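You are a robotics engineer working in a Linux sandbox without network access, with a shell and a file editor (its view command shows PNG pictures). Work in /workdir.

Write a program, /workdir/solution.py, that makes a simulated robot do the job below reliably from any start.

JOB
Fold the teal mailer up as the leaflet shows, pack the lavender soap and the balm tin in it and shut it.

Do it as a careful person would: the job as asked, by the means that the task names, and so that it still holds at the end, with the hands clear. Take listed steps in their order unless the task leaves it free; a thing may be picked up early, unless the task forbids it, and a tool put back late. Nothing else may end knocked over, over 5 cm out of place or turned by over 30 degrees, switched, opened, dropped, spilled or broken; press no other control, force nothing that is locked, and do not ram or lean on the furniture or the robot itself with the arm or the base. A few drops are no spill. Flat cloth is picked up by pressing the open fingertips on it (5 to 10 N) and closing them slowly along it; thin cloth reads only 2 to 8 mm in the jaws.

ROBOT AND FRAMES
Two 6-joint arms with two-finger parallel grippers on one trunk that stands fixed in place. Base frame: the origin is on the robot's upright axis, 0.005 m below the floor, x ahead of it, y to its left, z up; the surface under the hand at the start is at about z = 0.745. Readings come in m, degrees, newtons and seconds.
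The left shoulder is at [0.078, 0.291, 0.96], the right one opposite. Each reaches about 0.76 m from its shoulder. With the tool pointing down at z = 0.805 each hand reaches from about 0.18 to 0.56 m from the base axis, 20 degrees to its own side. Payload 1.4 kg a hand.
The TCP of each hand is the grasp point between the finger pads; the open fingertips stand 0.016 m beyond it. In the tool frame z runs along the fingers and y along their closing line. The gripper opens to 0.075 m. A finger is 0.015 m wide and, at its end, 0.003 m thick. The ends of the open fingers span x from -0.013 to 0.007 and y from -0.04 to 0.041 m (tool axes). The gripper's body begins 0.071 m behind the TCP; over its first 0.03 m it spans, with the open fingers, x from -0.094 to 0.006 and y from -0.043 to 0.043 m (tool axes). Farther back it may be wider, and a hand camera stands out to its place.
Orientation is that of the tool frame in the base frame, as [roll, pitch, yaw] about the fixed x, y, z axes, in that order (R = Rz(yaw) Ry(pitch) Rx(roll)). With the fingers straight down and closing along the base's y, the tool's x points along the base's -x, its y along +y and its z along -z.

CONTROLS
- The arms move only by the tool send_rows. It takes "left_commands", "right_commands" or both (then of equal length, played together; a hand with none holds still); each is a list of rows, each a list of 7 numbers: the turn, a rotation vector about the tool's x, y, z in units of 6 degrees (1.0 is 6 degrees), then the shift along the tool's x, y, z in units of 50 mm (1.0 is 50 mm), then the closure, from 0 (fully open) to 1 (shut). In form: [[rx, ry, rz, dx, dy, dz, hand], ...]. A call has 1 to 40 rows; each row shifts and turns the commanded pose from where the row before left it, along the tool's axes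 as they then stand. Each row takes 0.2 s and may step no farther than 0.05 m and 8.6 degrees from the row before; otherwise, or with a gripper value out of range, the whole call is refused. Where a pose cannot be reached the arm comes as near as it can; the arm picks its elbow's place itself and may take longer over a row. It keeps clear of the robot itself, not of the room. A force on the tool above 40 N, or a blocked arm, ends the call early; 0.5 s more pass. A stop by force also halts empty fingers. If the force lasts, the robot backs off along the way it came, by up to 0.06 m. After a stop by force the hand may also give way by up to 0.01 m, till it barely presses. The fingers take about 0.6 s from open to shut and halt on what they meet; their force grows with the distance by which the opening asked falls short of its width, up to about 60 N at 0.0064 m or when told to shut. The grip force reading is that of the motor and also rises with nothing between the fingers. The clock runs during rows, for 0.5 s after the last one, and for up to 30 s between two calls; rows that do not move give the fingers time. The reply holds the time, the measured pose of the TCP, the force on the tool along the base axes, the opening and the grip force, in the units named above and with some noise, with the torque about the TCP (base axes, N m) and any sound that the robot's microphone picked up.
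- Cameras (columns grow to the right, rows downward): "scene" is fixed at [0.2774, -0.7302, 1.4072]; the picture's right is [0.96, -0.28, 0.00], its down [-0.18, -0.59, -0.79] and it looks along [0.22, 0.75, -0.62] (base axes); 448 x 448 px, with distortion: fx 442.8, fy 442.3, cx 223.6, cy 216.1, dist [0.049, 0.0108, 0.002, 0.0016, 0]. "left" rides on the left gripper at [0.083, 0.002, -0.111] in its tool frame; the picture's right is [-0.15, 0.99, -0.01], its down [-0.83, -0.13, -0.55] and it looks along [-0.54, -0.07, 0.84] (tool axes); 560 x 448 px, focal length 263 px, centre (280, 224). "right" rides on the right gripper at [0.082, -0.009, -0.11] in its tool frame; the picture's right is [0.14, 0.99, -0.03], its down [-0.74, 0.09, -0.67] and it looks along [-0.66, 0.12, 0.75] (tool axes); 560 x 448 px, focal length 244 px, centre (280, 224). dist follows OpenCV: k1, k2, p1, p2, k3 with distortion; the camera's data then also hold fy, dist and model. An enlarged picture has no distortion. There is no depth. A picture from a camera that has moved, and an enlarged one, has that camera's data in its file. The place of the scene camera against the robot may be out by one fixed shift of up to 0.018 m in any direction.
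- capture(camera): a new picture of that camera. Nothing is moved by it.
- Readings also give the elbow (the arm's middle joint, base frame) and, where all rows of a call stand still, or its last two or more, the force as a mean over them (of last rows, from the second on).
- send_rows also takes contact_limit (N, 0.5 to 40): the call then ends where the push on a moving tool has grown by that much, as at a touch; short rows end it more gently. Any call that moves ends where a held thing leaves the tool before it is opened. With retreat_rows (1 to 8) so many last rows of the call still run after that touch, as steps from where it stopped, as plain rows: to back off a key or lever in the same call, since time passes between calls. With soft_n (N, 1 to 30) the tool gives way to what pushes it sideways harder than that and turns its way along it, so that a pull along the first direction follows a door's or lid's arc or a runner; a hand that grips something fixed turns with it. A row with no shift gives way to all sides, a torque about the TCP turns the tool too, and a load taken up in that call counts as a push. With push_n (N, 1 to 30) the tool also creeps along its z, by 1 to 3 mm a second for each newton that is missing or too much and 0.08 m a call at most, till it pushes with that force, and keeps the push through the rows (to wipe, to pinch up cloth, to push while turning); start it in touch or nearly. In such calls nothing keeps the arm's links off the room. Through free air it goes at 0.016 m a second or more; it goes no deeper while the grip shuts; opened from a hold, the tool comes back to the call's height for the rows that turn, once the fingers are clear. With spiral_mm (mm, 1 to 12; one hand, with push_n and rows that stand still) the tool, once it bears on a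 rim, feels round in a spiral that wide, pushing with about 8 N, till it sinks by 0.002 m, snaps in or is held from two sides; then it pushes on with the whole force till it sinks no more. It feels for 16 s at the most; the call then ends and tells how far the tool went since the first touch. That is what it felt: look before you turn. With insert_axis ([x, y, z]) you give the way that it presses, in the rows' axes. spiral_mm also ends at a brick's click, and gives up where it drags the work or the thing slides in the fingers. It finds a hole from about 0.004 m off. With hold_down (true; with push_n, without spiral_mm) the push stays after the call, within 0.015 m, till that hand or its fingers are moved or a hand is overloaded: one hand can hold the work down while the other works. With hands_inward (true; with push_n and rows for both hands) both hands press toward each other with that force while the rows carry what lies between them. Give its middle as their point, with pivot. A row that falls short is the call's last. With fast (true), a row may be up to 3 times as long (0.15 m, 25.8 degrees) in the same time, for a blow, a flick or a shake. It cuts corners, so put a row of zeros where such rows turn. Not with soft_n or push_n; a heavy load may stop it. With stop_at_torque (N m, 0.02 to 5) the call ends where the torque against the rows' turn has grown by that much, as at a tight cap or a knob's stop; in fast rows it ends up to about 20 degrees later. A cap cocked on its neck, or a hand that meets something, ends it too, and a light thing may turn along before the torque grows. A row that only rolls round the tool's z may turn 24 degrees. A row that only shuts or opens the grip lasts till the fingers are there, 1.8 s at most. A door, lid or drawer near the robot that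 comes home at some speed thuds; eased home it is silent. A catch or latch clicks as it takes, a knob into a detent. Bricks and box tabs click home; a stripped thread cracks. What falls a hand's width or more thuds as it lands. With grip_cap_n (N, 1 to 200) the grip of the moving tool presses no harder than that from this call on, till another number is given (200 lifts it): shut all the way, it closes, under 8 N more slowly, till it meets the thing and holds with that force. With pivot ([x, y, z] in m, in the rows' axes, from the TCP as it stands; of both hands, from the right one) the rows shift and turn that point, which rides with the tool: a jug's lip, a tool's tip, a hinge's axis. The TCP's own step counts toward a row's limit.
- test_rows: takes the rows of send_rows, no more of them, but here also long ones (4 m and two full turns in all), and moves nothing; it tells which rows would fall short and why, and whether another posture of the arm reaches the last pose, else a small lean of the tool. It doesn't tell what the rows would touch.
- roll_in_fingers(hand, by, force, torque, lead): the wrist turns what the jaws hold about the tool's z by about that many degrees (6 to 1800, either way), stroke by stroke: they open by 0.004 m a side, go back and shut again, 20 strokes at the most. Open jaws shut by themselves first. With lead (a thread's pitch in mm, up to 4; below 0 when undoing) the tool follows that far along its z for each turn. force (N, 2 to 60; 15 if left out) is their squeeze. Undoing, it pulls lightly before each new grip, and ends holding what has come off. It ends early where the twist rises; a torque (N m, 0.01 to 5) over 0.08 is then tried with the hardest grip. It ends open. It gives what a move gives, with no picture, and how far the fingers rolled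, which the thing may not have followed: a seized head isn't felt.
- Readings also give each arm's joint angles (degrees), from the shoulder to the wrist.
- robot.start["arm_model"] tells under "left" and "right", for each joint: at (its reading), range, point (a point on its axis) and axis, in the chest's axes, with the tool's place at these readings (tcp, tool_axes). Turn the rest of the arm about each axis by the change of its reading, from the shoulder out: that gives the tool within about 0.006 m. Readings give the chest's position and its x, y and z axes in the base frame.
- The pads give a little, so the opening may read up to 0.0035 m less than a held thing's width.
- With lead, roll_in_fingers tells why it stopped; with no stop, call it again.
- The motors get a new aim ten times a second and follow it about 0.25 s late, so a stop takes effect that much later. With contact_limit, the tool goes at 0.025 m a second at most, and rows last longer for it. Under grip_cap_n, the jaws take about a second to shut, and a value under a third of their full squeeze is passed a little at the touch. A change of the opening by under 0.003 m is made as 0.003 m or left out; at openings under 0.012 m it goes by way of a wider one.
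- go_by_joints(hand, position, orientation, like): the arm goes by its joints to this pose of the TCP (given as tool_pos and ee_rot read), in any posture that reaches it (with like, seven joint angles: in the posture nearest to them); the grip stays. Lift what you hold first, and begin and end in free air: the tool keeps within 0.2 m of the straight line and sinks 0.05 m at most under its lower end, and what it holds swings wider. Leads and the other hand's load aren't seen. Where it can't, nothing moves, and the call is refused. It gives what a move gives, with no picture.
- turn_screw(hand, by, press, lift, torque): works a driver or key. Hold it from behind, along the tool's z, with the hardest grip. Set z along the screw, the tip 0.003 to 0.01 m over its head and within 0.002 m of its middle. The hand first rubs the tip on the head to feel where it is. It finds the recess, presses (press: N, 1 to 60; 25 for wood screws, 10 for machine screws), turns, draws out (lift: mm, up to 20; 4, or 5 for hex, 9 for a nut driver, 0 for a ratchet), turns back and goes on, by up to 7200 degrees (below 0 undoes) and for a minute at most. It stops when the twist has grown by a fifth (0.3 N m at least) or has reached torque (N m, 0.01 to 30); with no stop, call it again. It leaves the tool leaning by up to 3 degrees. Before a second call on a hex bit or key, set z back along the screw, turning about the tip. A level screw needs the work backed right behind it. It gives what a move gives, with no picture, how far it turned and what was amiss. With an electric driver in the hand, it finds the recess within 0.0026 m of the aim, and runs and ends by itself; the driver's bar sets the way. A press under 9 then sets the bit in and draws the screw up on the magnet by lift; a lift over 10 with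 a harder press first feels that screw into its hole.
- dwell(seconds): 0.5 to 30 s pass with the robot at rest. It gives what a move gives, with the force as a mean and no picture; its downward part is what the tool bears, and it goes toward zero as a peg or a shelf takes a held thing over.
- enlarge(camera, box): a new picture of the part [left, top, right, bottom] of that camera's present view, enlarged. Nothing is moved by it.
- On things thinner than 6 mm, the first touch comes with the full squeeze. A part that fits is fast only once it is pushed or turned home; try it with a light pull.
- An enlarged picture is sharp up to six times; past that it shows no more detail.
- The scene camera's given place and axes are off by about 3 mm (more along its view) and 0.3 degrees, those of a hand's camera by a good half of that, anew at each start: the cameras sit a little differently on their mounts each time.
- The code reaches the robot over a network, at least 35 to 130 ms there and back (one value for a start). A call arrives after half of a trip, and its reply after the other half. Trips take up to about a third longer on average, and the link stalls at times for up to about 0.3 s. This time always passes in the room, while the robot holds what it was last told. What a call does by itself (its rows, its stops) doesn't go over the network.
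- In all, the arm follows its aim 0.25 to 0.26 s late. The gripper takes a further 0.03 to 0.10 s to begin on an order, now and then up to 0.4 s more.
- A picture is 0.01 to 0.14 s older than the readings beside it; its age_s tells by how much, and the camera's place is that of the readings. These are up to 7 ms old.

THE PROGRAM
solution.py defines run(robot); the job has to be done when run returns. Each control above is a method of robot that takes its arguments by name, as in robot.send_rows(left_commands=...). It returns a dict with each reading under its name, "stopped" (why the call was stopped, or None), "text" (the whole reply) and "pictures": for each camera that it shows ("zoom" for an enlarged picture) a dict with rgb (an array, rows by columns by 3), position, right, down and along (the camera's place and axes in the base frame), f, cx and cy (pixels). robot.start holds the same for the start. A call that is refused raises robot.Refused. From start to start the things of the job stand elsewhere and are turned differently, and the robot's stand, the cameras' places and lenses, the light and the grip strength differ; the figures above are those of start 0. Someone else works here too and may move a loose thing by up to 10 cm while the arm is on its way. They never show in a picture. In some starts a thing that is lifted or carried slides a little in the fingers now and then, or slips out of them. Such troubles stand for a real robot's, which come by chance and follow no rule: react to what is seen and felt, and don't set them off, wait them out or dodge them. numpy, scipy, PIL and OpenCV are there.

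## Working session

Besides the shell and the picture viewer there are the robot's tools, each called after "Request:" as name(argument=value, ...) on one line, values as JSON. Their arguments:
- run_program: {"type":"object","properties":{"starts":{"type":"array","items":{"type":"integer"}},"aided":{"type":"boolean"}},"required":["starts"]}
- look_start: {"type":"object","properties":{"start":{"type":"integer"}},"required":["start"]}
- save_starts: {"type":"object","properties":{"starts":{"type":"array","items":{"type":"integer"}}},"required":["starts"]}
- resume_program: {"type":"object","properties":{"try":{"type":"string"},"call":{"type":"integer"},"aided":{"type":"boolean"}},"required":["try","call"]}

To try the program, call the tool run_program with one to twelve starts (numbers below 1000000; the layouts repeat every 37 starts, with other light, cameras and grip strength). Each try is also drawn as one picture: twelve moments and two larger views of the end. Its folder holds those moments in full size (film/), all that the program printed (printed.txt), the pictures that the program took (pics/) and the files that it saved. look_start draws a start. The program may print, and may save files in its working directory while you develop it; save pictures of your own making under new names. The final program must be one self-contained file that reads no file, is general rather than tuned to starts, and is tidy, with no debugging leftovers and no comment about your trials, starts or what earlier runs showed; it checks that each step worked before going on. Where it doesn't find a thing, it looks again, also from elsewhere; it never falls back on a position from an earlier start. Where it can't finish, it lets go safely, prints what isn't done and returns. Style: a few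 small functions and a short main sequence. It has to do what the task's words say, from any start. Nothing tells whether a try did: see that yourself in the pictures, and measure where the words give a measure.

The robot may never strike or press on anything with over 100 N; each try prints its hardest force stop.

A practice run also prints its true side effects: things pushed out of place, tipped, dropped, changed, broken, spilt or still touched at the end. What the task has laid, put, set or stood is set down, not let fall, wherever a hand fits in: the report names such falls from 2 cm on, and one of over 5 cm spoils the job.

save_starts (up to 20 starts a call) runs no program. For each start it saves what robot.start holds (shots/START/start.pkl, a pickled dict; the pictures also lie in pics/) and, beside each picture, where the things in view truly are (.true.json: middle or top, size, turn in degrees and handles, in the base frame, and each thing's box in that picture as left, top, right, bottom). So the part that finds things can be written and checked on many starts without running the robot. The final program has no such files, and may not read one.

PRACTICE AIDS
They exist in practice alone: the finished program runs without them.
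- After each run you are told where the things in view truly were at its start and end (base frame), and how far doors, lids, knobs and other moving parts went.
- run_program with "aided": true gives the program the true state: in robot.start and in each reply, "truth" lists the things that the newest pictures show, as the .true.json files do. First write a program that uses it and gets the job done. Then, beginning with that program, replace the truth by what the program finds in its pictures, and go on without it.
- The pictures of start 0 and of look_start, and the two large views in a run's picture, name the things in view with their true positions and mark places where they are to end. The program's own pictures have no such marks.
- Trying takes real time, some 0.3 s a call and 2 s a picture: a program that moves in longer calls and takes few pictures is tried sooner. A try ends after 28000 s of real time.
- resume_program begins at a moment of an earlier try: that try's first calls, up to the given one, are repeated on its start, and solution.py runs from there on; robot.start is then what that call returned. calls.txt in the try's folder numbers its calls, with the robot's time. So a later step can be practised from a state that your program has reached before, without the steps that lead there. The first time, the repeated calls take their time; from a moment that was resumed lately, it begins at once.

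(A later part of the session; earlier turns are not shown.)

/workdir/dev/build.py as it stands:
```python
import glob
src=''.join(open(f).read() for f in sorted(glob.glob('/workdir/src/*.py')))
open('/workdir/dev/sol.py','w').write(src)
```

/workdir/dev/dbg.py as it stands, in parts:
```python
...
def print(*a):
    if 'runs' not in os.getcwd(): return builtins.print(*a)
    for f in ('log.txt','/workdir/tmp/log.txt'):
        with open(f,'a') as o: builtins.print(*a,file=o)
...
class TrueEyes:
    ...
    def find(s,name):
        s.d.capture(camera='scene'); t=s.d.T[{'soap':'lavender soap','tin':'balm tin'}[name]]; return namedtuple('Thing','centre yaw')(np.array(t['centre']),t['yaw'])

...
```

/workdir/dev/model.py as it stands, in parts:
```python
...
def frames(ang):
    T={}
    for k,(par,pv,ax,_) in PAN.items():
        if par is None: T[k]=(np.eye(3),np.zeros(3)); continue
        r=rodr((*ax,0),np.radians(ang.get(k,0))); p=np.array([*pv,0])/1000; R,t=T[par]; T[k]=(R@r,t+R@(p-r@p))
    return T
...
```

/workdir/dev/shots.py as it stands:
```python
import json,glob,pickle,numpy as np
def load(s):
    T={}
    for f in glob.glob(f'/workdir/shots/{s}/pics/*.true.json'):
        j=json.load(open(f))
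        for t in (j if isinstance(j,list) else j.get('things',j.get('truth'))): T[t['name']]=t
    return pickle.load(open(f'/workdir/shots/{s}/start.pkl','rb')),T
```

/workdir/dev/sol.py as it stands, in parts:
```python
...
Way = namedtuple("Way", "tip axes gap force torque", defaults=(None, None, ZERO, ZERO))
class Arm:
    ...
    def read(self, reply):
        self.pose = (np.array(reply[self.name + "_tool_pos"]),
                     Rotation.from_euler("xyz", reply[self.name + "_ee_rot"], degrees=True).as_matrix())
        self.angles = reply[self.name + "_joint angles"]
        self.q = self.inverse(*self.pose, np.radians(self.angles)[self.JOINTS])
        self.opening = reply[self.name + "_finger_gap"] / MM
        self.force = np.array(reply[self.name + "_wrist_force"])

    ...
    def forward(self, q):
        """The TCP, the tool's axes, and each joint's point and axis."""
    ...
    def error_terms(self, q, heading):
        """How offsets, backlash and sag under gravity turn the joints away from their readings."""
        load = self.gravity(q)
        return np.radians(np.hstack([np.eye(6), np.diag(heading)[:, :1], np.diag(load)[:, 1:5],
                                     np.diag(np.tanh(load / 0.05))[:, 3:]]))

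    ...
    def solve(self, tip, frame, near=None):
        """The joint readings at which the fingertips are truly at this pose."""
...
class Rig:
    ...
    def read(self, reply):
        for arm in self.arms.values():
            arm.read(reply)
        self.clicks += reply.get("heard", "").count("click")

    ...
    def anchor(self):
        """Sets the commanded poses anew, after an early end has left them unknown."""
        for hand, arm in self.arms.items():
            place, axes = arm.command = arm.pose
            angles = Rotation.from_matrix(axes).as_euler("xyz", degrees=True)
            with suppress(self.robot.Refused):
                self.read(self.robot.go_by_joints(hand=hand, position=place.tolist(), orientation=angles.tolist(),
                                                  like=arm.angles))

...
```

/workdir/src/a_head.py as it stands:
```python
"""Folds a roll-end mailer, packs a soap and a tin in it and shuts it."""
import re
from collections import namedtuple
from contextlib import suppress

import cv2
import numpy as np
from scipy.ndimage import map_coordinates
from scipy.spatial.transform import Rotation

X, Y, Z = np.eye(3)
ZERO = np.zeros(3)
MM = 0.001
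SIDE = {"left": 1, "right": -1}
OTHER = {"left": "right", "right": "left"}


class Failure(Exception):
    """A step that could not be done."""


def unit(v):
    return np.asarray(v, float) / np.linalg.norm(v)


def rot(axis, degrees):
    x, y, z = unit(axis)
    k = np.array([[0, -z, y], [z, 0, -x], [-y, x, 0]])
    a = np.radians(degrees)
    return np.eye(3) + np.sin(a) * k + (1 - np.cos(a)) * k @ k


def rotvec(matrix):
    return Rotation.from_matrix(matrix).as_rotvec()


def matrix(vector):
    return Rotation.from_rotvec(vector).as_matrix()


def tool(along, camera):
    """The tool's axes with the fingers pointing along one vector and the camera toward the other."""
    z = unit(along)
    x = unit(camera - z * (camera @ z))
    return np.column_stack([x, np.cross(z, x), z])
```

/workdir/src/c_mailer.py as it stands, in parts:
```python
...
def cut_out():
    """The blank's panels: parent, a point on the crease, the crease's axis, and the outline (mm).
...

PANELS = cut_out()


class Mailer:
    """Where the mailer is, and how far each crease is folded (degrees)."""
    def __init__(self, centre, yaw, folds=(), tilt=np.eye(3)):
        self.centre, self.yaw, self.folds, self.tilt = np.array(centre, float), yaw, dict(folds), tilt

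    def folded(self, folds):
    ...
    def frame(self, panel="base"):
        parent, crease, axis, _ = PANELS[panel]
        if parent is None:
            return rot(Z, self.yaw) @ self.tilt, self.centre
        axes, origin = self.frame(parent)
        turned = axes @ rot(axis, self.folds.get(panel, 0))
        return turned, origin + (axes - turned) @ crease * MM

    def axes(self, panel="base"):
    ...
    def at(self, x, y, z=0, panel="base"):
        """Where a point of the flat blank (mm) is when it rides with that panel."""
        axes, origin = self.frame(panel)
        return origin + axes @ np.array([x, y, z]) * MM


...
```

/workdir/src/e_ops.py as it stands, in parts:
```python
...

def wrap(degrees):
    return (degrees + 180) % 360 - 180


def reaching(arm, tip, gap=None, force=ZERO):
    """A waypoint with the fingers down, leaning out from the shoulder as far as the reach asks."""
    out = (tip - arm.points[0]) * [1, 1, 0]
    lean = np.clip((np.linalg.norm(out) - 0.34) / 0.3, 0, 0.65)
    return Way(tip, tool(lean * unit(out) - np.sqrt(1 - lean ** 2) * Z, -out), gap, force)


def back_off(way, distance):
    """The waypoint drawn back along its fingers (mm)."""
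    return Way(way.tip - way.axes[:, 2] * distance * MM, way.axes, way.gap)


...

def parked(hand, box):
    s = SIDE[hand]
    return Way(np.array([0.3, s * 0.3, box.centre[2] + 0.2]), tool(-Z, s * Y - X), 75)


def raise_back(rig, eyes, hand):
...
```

```bash
cd /workdir && python3 - <<'E'
s=open('src/c_mailer.py').read()
s=s.replace('''        self.centre, self.yaw, self.folds, self.tilt = np.array(centre, float), yaw, dict(folds), tilt
''','''        self.centre, self.yaw, self.tilt = np.array(centre, float), yaw, tilt
        self.folds = {**dict.fromkeys(CREASES, 0), **dict(folds)}
        self.frames = {"base": (rot(Z, yaw) @ tilt, self.centre)}

    def changed(self, by):
        """The mailer with its place (mm), its yaw and its folds changed by these amounts."""
        return Mailer(self.centre + by[:3] * MM, self.yaw + by[3], zip(CREASES, list(self.folds.values()) + by[4:]))
''')
s=s.replace('''        parent, crease, axis, _ = PANELS[panel]
        if parent is None:
            return rot(Z, self.yaw) @ self.tilt, self.centre
        axes, origin = self.frame(parent)
        turned = axes @ rot(axis, self.folds.get(panel, 0))
        return turned, origin + (axes - turned) @ crease * MM
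''','''        if panel not in self.frames:
            parent, crease, axis, _ = PANELS[panel]
            axes, origin = self.frame(parent)
            turned = axes @ rot(axis, self.folds[panel])
            self.frames[panel] = turned, origin + (axes - turned) @ crease * MM
        return self.frames[panel]

    def twists(self):
        """The motion that one unit of each amount of `changed` gives."""
        hinges = [(self.axes(panel) @ PANELS[panel][2], self.at(*PANELS[panel][1], panel)) for panel in CREASES]
        return np.vstack([shifts(np.eye(3)), turns(Z, self.centre), turns(*map(np.array, zip(*hinges)))])
''')
s=s.replace('''PANELS = cut_out()
''','''def carries(crease, panel):
    return panel == crease or panel is not None and carries(crease, PANELS[panel][0])


def rims():
    """Points along the panels' outlines: each one's panel, place, and step to the next."""
    rows = []
    for number, panel in enumerate(PANELS.values()):
        corners = np.c_[panel[3], np.zeros(len(panel[3]))] * MM
        for a, b in zip(corners, np.roll(corners, -1, 0)):
            count = int(np.linalg.norm(b - a) / (5 * MM)) + 1
            rows += [(number, a + (b - a) * i / count, (b - a) / count) for i in range(count)]
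    return [np.array(column) for column in zip(*rows)]


PANELS = cut_out()
CREASES = list(PANELS)[1:]
RIM_PANEL, RIM_PLACE, RIM_STEP = rims()
MOVES_WITH = np.array([[True] * 4 + [carries(crease, panel) for crease in CREASES] for panel in PANELS])
''')
open('src/c_mailer.py','w').write(s)
s=open('src/a_head.py').read()
s+='''

def wrap(degrees):
    return (degrees + 180) % 360 - 180


def shifts(axes):
    """The twists of a millimetre's shift along each axis."""
    return np.hstack([axes * MM, 0 * axes])


def turns(axes, points):
    """The twists of a degree's turn about each axis."""
    return np.radians(np.hstack([np.cross(points, axes), axes]))
'''
open('src/a_head.py','w').write(s)
s=open('src/e_ops.py').read()
s=s.replace('''def wrap(degrees):
    return (degrees + 180) % 360 - 180


''','')
s=s.replace('''def parked(hand, box):
    s = SIDE[hand]
    return Way(np.array([0.3, s * 0.3, box.centre[2] + 0.2]), tool(-Z, s * Y - X), 75)
''','''def parked(hand, box):
    """Out of the other hand's way, with the camera on the working place."""
    s = SIDE[hand]
    return Way(np.array([0.3, s * 0.28, box.centre[2] + 0.19]), tool([0.15, -0.4 * s, -1], s * Y - 0.6 * X), 0)
''')
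open('src/e_ops.py','w').write(s)
E
cat > src/d_eyes.py <<'E'


# ---------------------------------------------------------------- seeing

class View:
    """A picture, the pose of its camera, and which of its pixels show the mailer or the table."""

    def __init__(self, picture, arm=None):
        self.arm, self.q, self.heading = (arm, arm.q, arm.heading) if arm else (None, None, None)
        self.f, self.middle = picture["f"], np.array([picture["cx"], picture["cy"]]) - 0.5
        axes = matrix(rotvec(np.column_stack([picture["right"], picture["down"], picture["along"]])))
        self.given = self.position, self.axes = np.array(picture["position"]), axes
        self.rgb = cv2.GaussianBlur(np.float32(picture["rgb"]), (0, 0), 0.7)
        red, green, blue = np.moveaxis(self.rgb, 2, 0)
        self.hue = green - red
        self.teal = (self.hue > 0.13 * (green + red + 15)) & (blue > red) & (blue - green < 1.2 * self.hue)
        self.wood = red - blue > 0.13 * (red + blue + 15)

    def place(self, errors):
        """Corrects the camera's pose by these errors; gives the twist that one unit of each stands for."""
        self.position, self.axes = self.given
        twists = np.zeros((0, 6))
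        if self.arm:
            terms = self.arm.error_terms(self.q, self.heading)
            tcp, frame = self.arm.forward(self.q)[:2]
            true_tcp, true_frame, points, axes = self.arm.forward(self.q + terms @ errors[6:])
            turn = true_frame @ frame.T
            self.position, self.axes = true_tcp + turn @ (self.position - tcp), turn @ self.axes
            twists = np.degrees(terms.T) @ turns(axes, points)
        self.nudge(errors[:6])
        return np.vstack([self.twists(), twists])

    def twists(self):
        return np.vstack([shifts(self.axes.T), turns(self.axes.T, self.position)])

    def nudge(self, by):
        """Shifts (mm) and turns (degrees) the camera along its own axes."""
        self.position, self.axes = self.position + self.axes @ by[:3] * MM, self.axes @ matrix(np.radians(by[3:]))

    def project(self, points):
        local = (points - self.position) @ self.axes
        depth = np.maximum(local[..., 2:], 0.01)
        return self.middle + self.f * local[..., :2] / depth, depth[..., 0]

    def on_level(self, pixels, z):
        rays = np.c_[(pixels - self.middle) / self.f, np.ones(len(pixels))] @ self.axes.T
        return self.position + rays * (z - self.position[2]) / np.minimum(rays[:, 2:], -0.01)

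    def silhouette(self, box):
        """The mailer's mask in this picture, and its rims on the faces that are turned to the camera."""
        axes, origins = (np.array(part) for part in zip(*map(box.frame, PANELS)))
        facing = np.sign(np.sum((self.position - origins) * axes[..., 2], 1))[RIM_PANEL, None]
        points = origins[RIM_PANEL] + np.einsum("nij,nj->ni", axes[RIM_PANEL], RIM_PLACE + facing * 1.5 * MM * Z)
        steps = np.einsum("nij,nj->ni", axes[RIM_PANEL], RIM_STEP)
        pixels, mask = np.int32(16 * self.project(points)[0]), np.zeros(self.teal.shape, np.uint8)
        for panel in range(len(PANELS)):
            cv2.fillPoly(mask, [pixels[RIM_PANEL == panel]], 1, shift=4)
        return mask, points + steps / 2, steps * facing

    def agreement(self, box):
        """The teal that the mailer's silhouette covers, less the table that it covers (cm2)."""
        inside = self.silhouette(box)[0] > 0
        pixel = self.project(box.centre)[1] / self.f * 100
        return (1.1 * self.teal[inside].sum() - 0.9 * self.wood[inside].sum() - 0.1 * inside.sum()) * pixel ** 2

    def misses(self, box, reach):
        """How far (mm) the seen outline lies outside the mailer's: misses, weights, and their slopes."""
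        mask, points, steps = self.silhouette(box)
        pixels, depth = self.project(points)
        across = (self.project(points + steps)[0] - pixels) @ [[0, 1], [-1, 0]]
        length, size = np.linalg.norm(across, axis=1), depth / self.f / MM
        across /= length[:, None] + 1e-9
        keep = (depth > 0.05) & (pixels > 4).all(1) & (pixels < np.array(mask.shape[::-1]) - 5).all(1)
        for out in (2, 2 + 2 / size[:, None], 2 + 4 / size[:, None]):
            keep &= sample(mask, pixels + out * across) == 0
        points, pixels, across, length, size = (a[keep] for a in (points, pixels, across, length, size))

        def along(image, offsets, order=0):
            return sample(image, pixels[:, None] + offsets[..., None] * across[:, None], order)

        stride = np.maximum(reach / size / 24, 0.25)
        teal = cv2.morphologyEx(np.uint8(self.teal), cv2.MORPH_CLOSE, np.ones((5, 5))) if reach > 12 else self.teal
        outward, inward = (along(teal, s * stride[:, None] * np.arange(24)) > 0 for s in (1, -1))
        miss = stride * (np.cumprod(outward, 1).sum(1) - np.cumprod(~inward, 1).sum(1))
        hue = along(self.hue, miss[:, None] + np.arange(-2.5, 3), 1)
        contrast = hue[:, :1] - hue[:, -1:]
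        miss += np.where(contrast[:, 0] > 8, np.clip((hue - hue[:, -1:]) / np.maximum(contrast, 8), 0, 1).sum(1) - 3, 0)
        on_table = along(self.wood, np.maximum(miss, 0)[:, None] + [2, 4]).any(1)
        weight = np.select([on_table, miss > 0], [1, 0.5], 0.3 * np.exp(-(miss * size / 2.5) ** 2))
        pull = np.c_[across, -np.sum(across * (pixels - self.middle), 1) / self.f] @ self.axes.T / MM
        wrench = np.hstack([pull, np.cross(points, pull)])
        return (miss * size, weight * length * size / 5, wrench @ box.twists().T * MOVES_WITH[RIM_PANEL[keep]],
                -wrench @ self.twists().T)


def sample(image, pixels, order=0):
    return map_coordinates(image, [pixels[..., 1], pixels[..., 0]], order=order)


# The mailer found, the information matrix, and how much of its outline (mm) was matched and missed.
Fit = namedtuple("Fit", "box information matched missed")


def fit(views, box, spread, start=0, scales=(20, 14, 10, 7, 5, 3.5, 2.5, 2, 1.5, 1.5)):
    """Fits the mailer's outline to the views. Spread tells how far off it and then each camera may be."""
    count = MOVES_WITH.shape[1]
    change = np.zeros(len(spread))
    change[:count] = start
    poses = [(view.position, view.axes) for view in views]
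    for scale in scales:
        information, pull, matched, missed = np.zeros((len(spread),) * 2), 0, 0, 0
        for number, view in enumerate(views):
            miss, weight, by_box, by_camera = view.misses(box.changed(change[:count]), 4 * scale)
            slopes = np.hstack([by_box, np.kron(np.eye(len(views))[number], by_camera)])
            matched, missed = matched + 5 * weight @ (abs(miss) < 2.5), missed + 5 * weight @ (abs(miss) >= 2.5)
            weighted = slopes.T * weight / (1 + (miss / scale) ** 2) / (2.5 * scale)
            information, pull = information + weighted @ slopes, pull + weighted @ miss
        prior = np.diag(np.maximum(spread, 1e-3) ** -2.0)
        change += np.linalg.solve(information + prior, pull - prior @ change)
        for view, pose, by in zip(views, poses, change[count:].reshape(-1, 6)):
            view.position, view.axes = pose
            view.nudge(by)
    return Fit(box.changed(change[:count]), information, matched, missed)


def search_blank(views, z, near=None):
    """The flat blank's place, roughly: where its outline covers the most teal and the least table."""
    cell, half = 5 * MM, 62
    grid = np.dstack([*np.mgrid[-0.2:1:cell, -0.8:0.8:cell], np.full((240, 320), z)])
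    evidence = sum(sample(np.float32(view.teal) - view.wood, view.project(grid)[0]) for view in views)
    centres, found = grid[half:-half, half:-half], []
    for yaw in near.yaw + np.arange(-12, 13, 3) if near else range(0, 360, 4):
        stencil = np.zeros((2 * half + 1,) * 2, np.float32)
        for panel in PANELS.values():
            cv2.fillPoly(stencil, [np.int32(panel[3] @ rot(Z, yaw)[1::-1, :2].T * MM / cell + half + 0.5)], 1)
        score = cv2.matchTemplate(evidence, stencil, cv2.TM_CCORR)
        if near:
            score -= np.sum((centres - near.centre) ** 2, 2) / 0.01 ** 2
        found.append((score.max(), yaw, centres.reshape(-1, 3)[score.argmax()]))
    _, yaw, centre = max(found, key=lambda entry: entry[0])
    return Mailer(centre, yaw)


Thing = namedtuple("Thing", "centre yaw")
HEIGHT = {"soap": 22 * MM, "tin": 18 * MM}


def sightings(view, name, floor):
    """Bright patches of the shape, size and colour of the soap's label or the tin's top."""
    red, green, blue = np.moveaxis(view.rgb, 2, 0)
    for image in (green, 1.5 * (green - blue) + 40 if name == "tin" else 400 * blue / (green + blue + 9) - 50):
        for level in range(40, 250, 7):
            for contour in cv2.findContours(np.uint8(image > level), cv2.RETR_LIST, cv2.CHAIN_APPROX_NONE)[0]:
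                area = -cv2.contourArea(contour, True)
                if area < 80 or area < 0.8 * cv2.contourArea(cv2.convexHull(contour)):
                    continue
                rim = cv2.convexHull(np.float32(view.on_level(contour[:, 0], floor + HEIGHT[name])[:, :2] / MM))
                centre, sides, yaw = cv2.minAreaRect(rim)
                (short, long), filled = sorted(sides), cv2.contourArea(rim) / (np.prod(sides) + 1)
                pixels = contour[:, 0] - contour[:, 0].mean(0)
                inside, beyond = (np.median([sample(c, contour[:, 0] + k * pixels) for c in (red, green, blue)], 1) + 5
                                  for k in (-0.15, 0.1))
                if name == "tin":
                    fits = 40 < short and long < min(62, 1.15 * short) and filled < 0.85 and inside[2] < 0.8 * min(inside[:2])
                else:
                    fits = (33 < short < 60 and 1.4 < long / short < 2.1 and filled > 0.86 and beyond[2] > 0.98 * beyond[1]
                            and beyond[0] > 0.85 * beyond[1])
                if fits:
                    yield Thing(np.r_[np.array(centre) * MM, floor], yaw + 90 * (sides[0] < sides[1]))


def spot(view, name, floor):
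    """The thing as this view shows it, or None."""
    things = [thing for thing in sightings(view, name, floor) if 0.1 < thing.centre[0] < 0.72 and abs(thing.centre[1]) < 0.7]
    alike = max(([b for b in things if np.linalg.norm(a.centre - b.centre) < 4 * MM] for a in things), key=len, default=[])
    return alike[len(alike) // 2] if len(alike) > 1 else None
E
python3 dev/build.py; cat > tmp/t1.py <<'E'
import sys,time
sys.path.insert(0,'/workdir/dev')
from geo import *
import shots
def und(im):
    if 'dist' not in im: return im
    K=np.array([[im['f'],0,im['cx']-.5],[0,im['fy'],im['cy']-.5],[0,0,1]]); K2=K.copy(); K2[1,1]=im['f']
    return {**im,'rgb':cv2.undistort(im['rgb'],K,np.array(im['dist']),None,K2)}
for s in range(20):
    r,T=shots.load(s); m=T['teal mailer']; V={c:View(und(im)) for c,im in r['pictures'].items()}; t=time.time()
    b=search_blank(list(V.values()),.742); o=f"{s} {(b.centre-m['centre'])*1000} {wrap(b.yaw-m['yaw']):.0f} {time.time()-t:.1f}s"
    B=Mailer(m['centre'],m['yaw'])
    for c,v in V.items():
        t=time.time(); f=fit([v],B,np.r_[np.zeros(20),[15]*3,[4 if c!='scene' else .3]*3])
        o+=f" |{c[0]} {f.matched:.0f}/{f.missed:.0f} {np.degrees(np.linalg.norm(rotvec(v.axes@v.given[1].T))):.1f}"
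        for n,k in(('soap','lavender soap'),('tin','balm tin')):
            th=spot(v,n,m['centre'][2]-.0015)
            if th: o+=f" {n[0]}{np.linalg.norm((th.centre-T[k]['centre'])[:2])*1000:.0f}"+(f"/{(th.yaw-T[k]['yaw']+90)%180-90:.0f}" if n=='soap' else '')
    print(o,f'{time.time()-t:.1f}s')
E
python3 tmp/t1.py
```

```text
0 [ 1. 18. -5.] 1 0.3s |s 1217/31 0.3 s1/-0 t3 |r 1397/21 5.3 s1/-0 |l 1329/79 1.8 t3 0.2s
1 [  4. -16.  -6.] 0 0.2s |s 1300/155 0.1 t2 |r 1188/0 3.8 t3 |l 1228/174 3.8 s6/1 0.2s
2 [-1. -6.  3.] 1 0.2s |s 1148/204 0.3 s2/-0 t1 |r 614/73 5.5 |l 1309/122 2.6 s0/-1 0.3s
3 [-6. 10. -7.] -2 0.2s |s 600/64 0.2 t3 |r 609/0 3.4 s1/0 |l 574/13 2.9 t2 0.2s
4 [-3. -0.  1.] -2 0.2s |s 1133/60 0.1 |r 980/15 4.0 s1/1 |l 842/28 2.2 t2 0.2s
5 [-14.  -4.   9.] 0 0.2s |s 1270/41 0.3 s4/-1 |r 1238/94 2.4 s3/0 t2 |l 1393/136 4.3 t3 0.2s
6 [ 6. -3.  4.] 0 0.2s |s 910/260 0.3 s2/0 t2 |r 1099/76 2.7 s0/-0 |l 1069/88 2.5 t1 0.2s
7 [-5. -4.  6.] 2 0.2s |s 1236/23 0.7 s6/0 t6 |r 376/17 3.1 t5 |l 1360/22 3.4 s4/-1 0.2s
8 [-4. -7.  4.] -1 0.2s |s 1370/36 0.1 t3 |r 1337/11 3.9 s2/-0 |l 1206/53 3.3 s1/0 t3 0.3s
9 [ 5.  7. -9.] 2 0.2s |s 1476/16 0.1 s2/-0 t1 |r 670/3 2.5 |l 827/154 3.0 0.2s
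10 [ 0.  8. -4.] -1 0.2s |s 1354/56 0.2 s4/0 t6 |r 390/3 3.2 |l 1318/10 5.5 s5/-0 t4 0.2s
11 [0. 3. 2.] 0 0.2s |s 1176/65 0.3 s2/-0 |r 1251/77 1.5 t2 |l 764/20 5.5 t1 0.3s
12 [ 4. -6. -6.] 1 0.2s |s 1520/5 0.2 t1 |r 1339/9 2.7 s1/0 t1 |l 274/458 7.5 0.2s
13 [-1. -7. -8.] -3 0.2s |s 1324/13 0.8 t3 |r 1271/46 3.4 s4/-0 |l 1199/153 0.9 s6/-1 t3 0.2s
14 [-1. 12.  9.] 2 0.2s |s 720/50 0.4 t4 |r 1328/33 2.3 s1/0 t3 |l 1367/22 4.1 t1 0.2s
15 [ 6. 10. -2.] -1 0.2s |s 1154/92 0.2 s2/0 |r 1455/16 4.0 s3/-0 |l 1495/105 1.5 t2 0.2s
16 [ 2. -5.  1.] 1 0.2s |s 1531/5 0.1 s1/-0 t2 |r 1282/26 0.8 s1/-0 t5 |l 424/6 3.0 0.2s
17 [ 1.  2. -7.] 1 0.2s |s 1219/72 0.3 t3 |r 1320/99 2.0 s2/0 |l 1279/115 3.8 t0 0.2s
18 [ 7.  9. -5.] 1 0.2s |s 1222/43 0.1 s4/-0 t1 |r 1398/39 1.3 t2 |l 684/13 2.4 s3/1 0.2s
19 [-10.   6.   1.] -3 0.2s |s 1097/33 0.2 t3 |r 891/23 4.4 t1 |l 1271/121 3.3 s2/0 t0 0.3s
```

```bash
cd /workdir && ls -la . src dev tmp | head -120 && wc -l src/*.py dev/*.py
```

```text
.:
total 56
drwxr-xr-x 10 agent agent 4096 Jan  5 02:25 .
drwxr-xr-x 22 root  root  4096 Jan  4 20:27 ..
drwxr-xr-x  5 agent agent 4096 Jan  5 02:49 bak
drwxr-xr-x  3 agent agent 4096 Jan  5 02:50 dev
drwxr-xr-x  2 agent agent 4096 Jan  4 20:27 pics
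drwxr-xr-x 82 agent agent 4096 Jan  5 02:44 runs
drwxr-xr-x 22 agent agent 4096 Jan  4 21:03 shots
-rw-r--r--  1 agent agent  625 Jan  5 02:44 solution.py
drwxr-xr-x  2 agent agent 4096 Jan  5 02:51 src
drwxr-xr-x  3 agent agent 4096 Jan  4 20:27 start0
drwxr-xr-x  2 agent agent 4096 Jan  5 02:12 tmp

dev:
total 116
drwxr-xr-x  3 agent agent  4096 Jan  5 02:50 .
drwxr-xr-x 10 agent agent  4096 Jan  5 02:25 ..
drwxr-xr-x  2 agent agent  4096 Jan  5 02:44 __pycache__
-rw-r--r--  1 agent agent   131 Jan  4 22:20 build.py
-rw-r--r--  1 agent agent  1618 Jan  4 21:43 calib.py
-rw-r--r--  1 agent agent  8772 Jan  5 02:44 dbg.py
-rw-r--r--  1 agent agent  3971 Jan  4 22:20 geo.py
-rw-r--r--  1 agent agent  1236 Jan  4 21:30 kin.py
-rw-r--r--  1 agent agent  8214 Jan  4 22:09 lib.py
-rw-r--r--  1 agent agent  4176 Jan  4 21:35 model.py
-rw-r--r--  1 agent agent   315 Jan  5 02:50 shots.py
-rw-r--r--  1 agent agent 50433 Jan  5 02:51 sol.py

src:
total 72
drwxr-xr-x  2 agent agent  4096 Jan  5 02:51 .
drwxr-xr-x 10 agent agent  4096 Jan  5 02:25 ..
-rw-r--r--  1 agent agent  1451 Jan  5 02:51 a_head.py
-rw-r--r--  1 agent agent 13033 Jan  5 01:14 b_arm.py
-rw-r--r--  1 agent agent  4905 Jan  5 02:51 c_mailer.py
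-rw-r--r--  1 agent agent 10286 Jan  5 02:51 d_eyes.py
-rw-r--r--  1 agent agent 20758 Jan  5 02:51 e_ops.py

tmp:
total 41292
drwxr-xr-x  2 agent agent     4096 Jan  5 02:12 .
drwxr-xr-x 10 agent agent     4096 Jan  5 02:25 ..
-rw-r--r--  1 agent agent  1230803 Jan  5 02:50 a.png
-rw-r--r--  1 agent agent     1357 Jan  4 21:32 an.py
-rw-r--r--  1 agent agent     1164 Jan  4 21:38 an2.py
-rw-r--r--  1 agent agent     1954 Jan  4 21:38 an3.py
-rw-r--r--  1 agent agent      465 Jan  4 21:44 c1.py
-rw-r--r--  1 agent agent      581 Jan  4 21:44 cal1.pkl
-rw-r--r--  1 agent agent 37096423 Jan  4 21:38 fit.pkl
-rw-r--r--  1 agent agent      745 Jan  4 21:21 g.py
-rw-r--r--  1 agent agent     4424 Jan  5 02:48 log.txt
-rw-r--r--  1 agent agent     1291 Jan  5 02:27 m.py
-rw-r--r--  1 agent agent     1979 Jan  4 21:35 rect.py
-rw-r--r--  1 agent agent  3565493 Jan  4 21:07 scenes.png
-rw-r--r--  1 agent agent   315592 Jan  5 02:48 sheet0.png
-rw-r--r--  1 agent agent      942 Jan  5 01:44 t.py
-rw-r--r--  1 agent agent     1146 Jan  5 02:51 t1.py
-rw-r--r--  1 agent agent      730 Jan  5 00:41 t2.py
-rw-r--r--  1 agent agent     1351 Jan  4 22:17 top.py
    59 src/a_head.py
   269 src/b_arm.py
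   104 src/c_mailer.py
   176 src/d_eyes.py
   469 src/e_ops.py
     3 dev/build.py
    24 dev/calib.py
   120 dev/dbg.py
    64 dev/geo.py
    25 dev/kin.py
   137 dev/lib.py
    66 dev/model.py
     7 dev/shots.py
  1077 dev/sol.py
  2600 total
```

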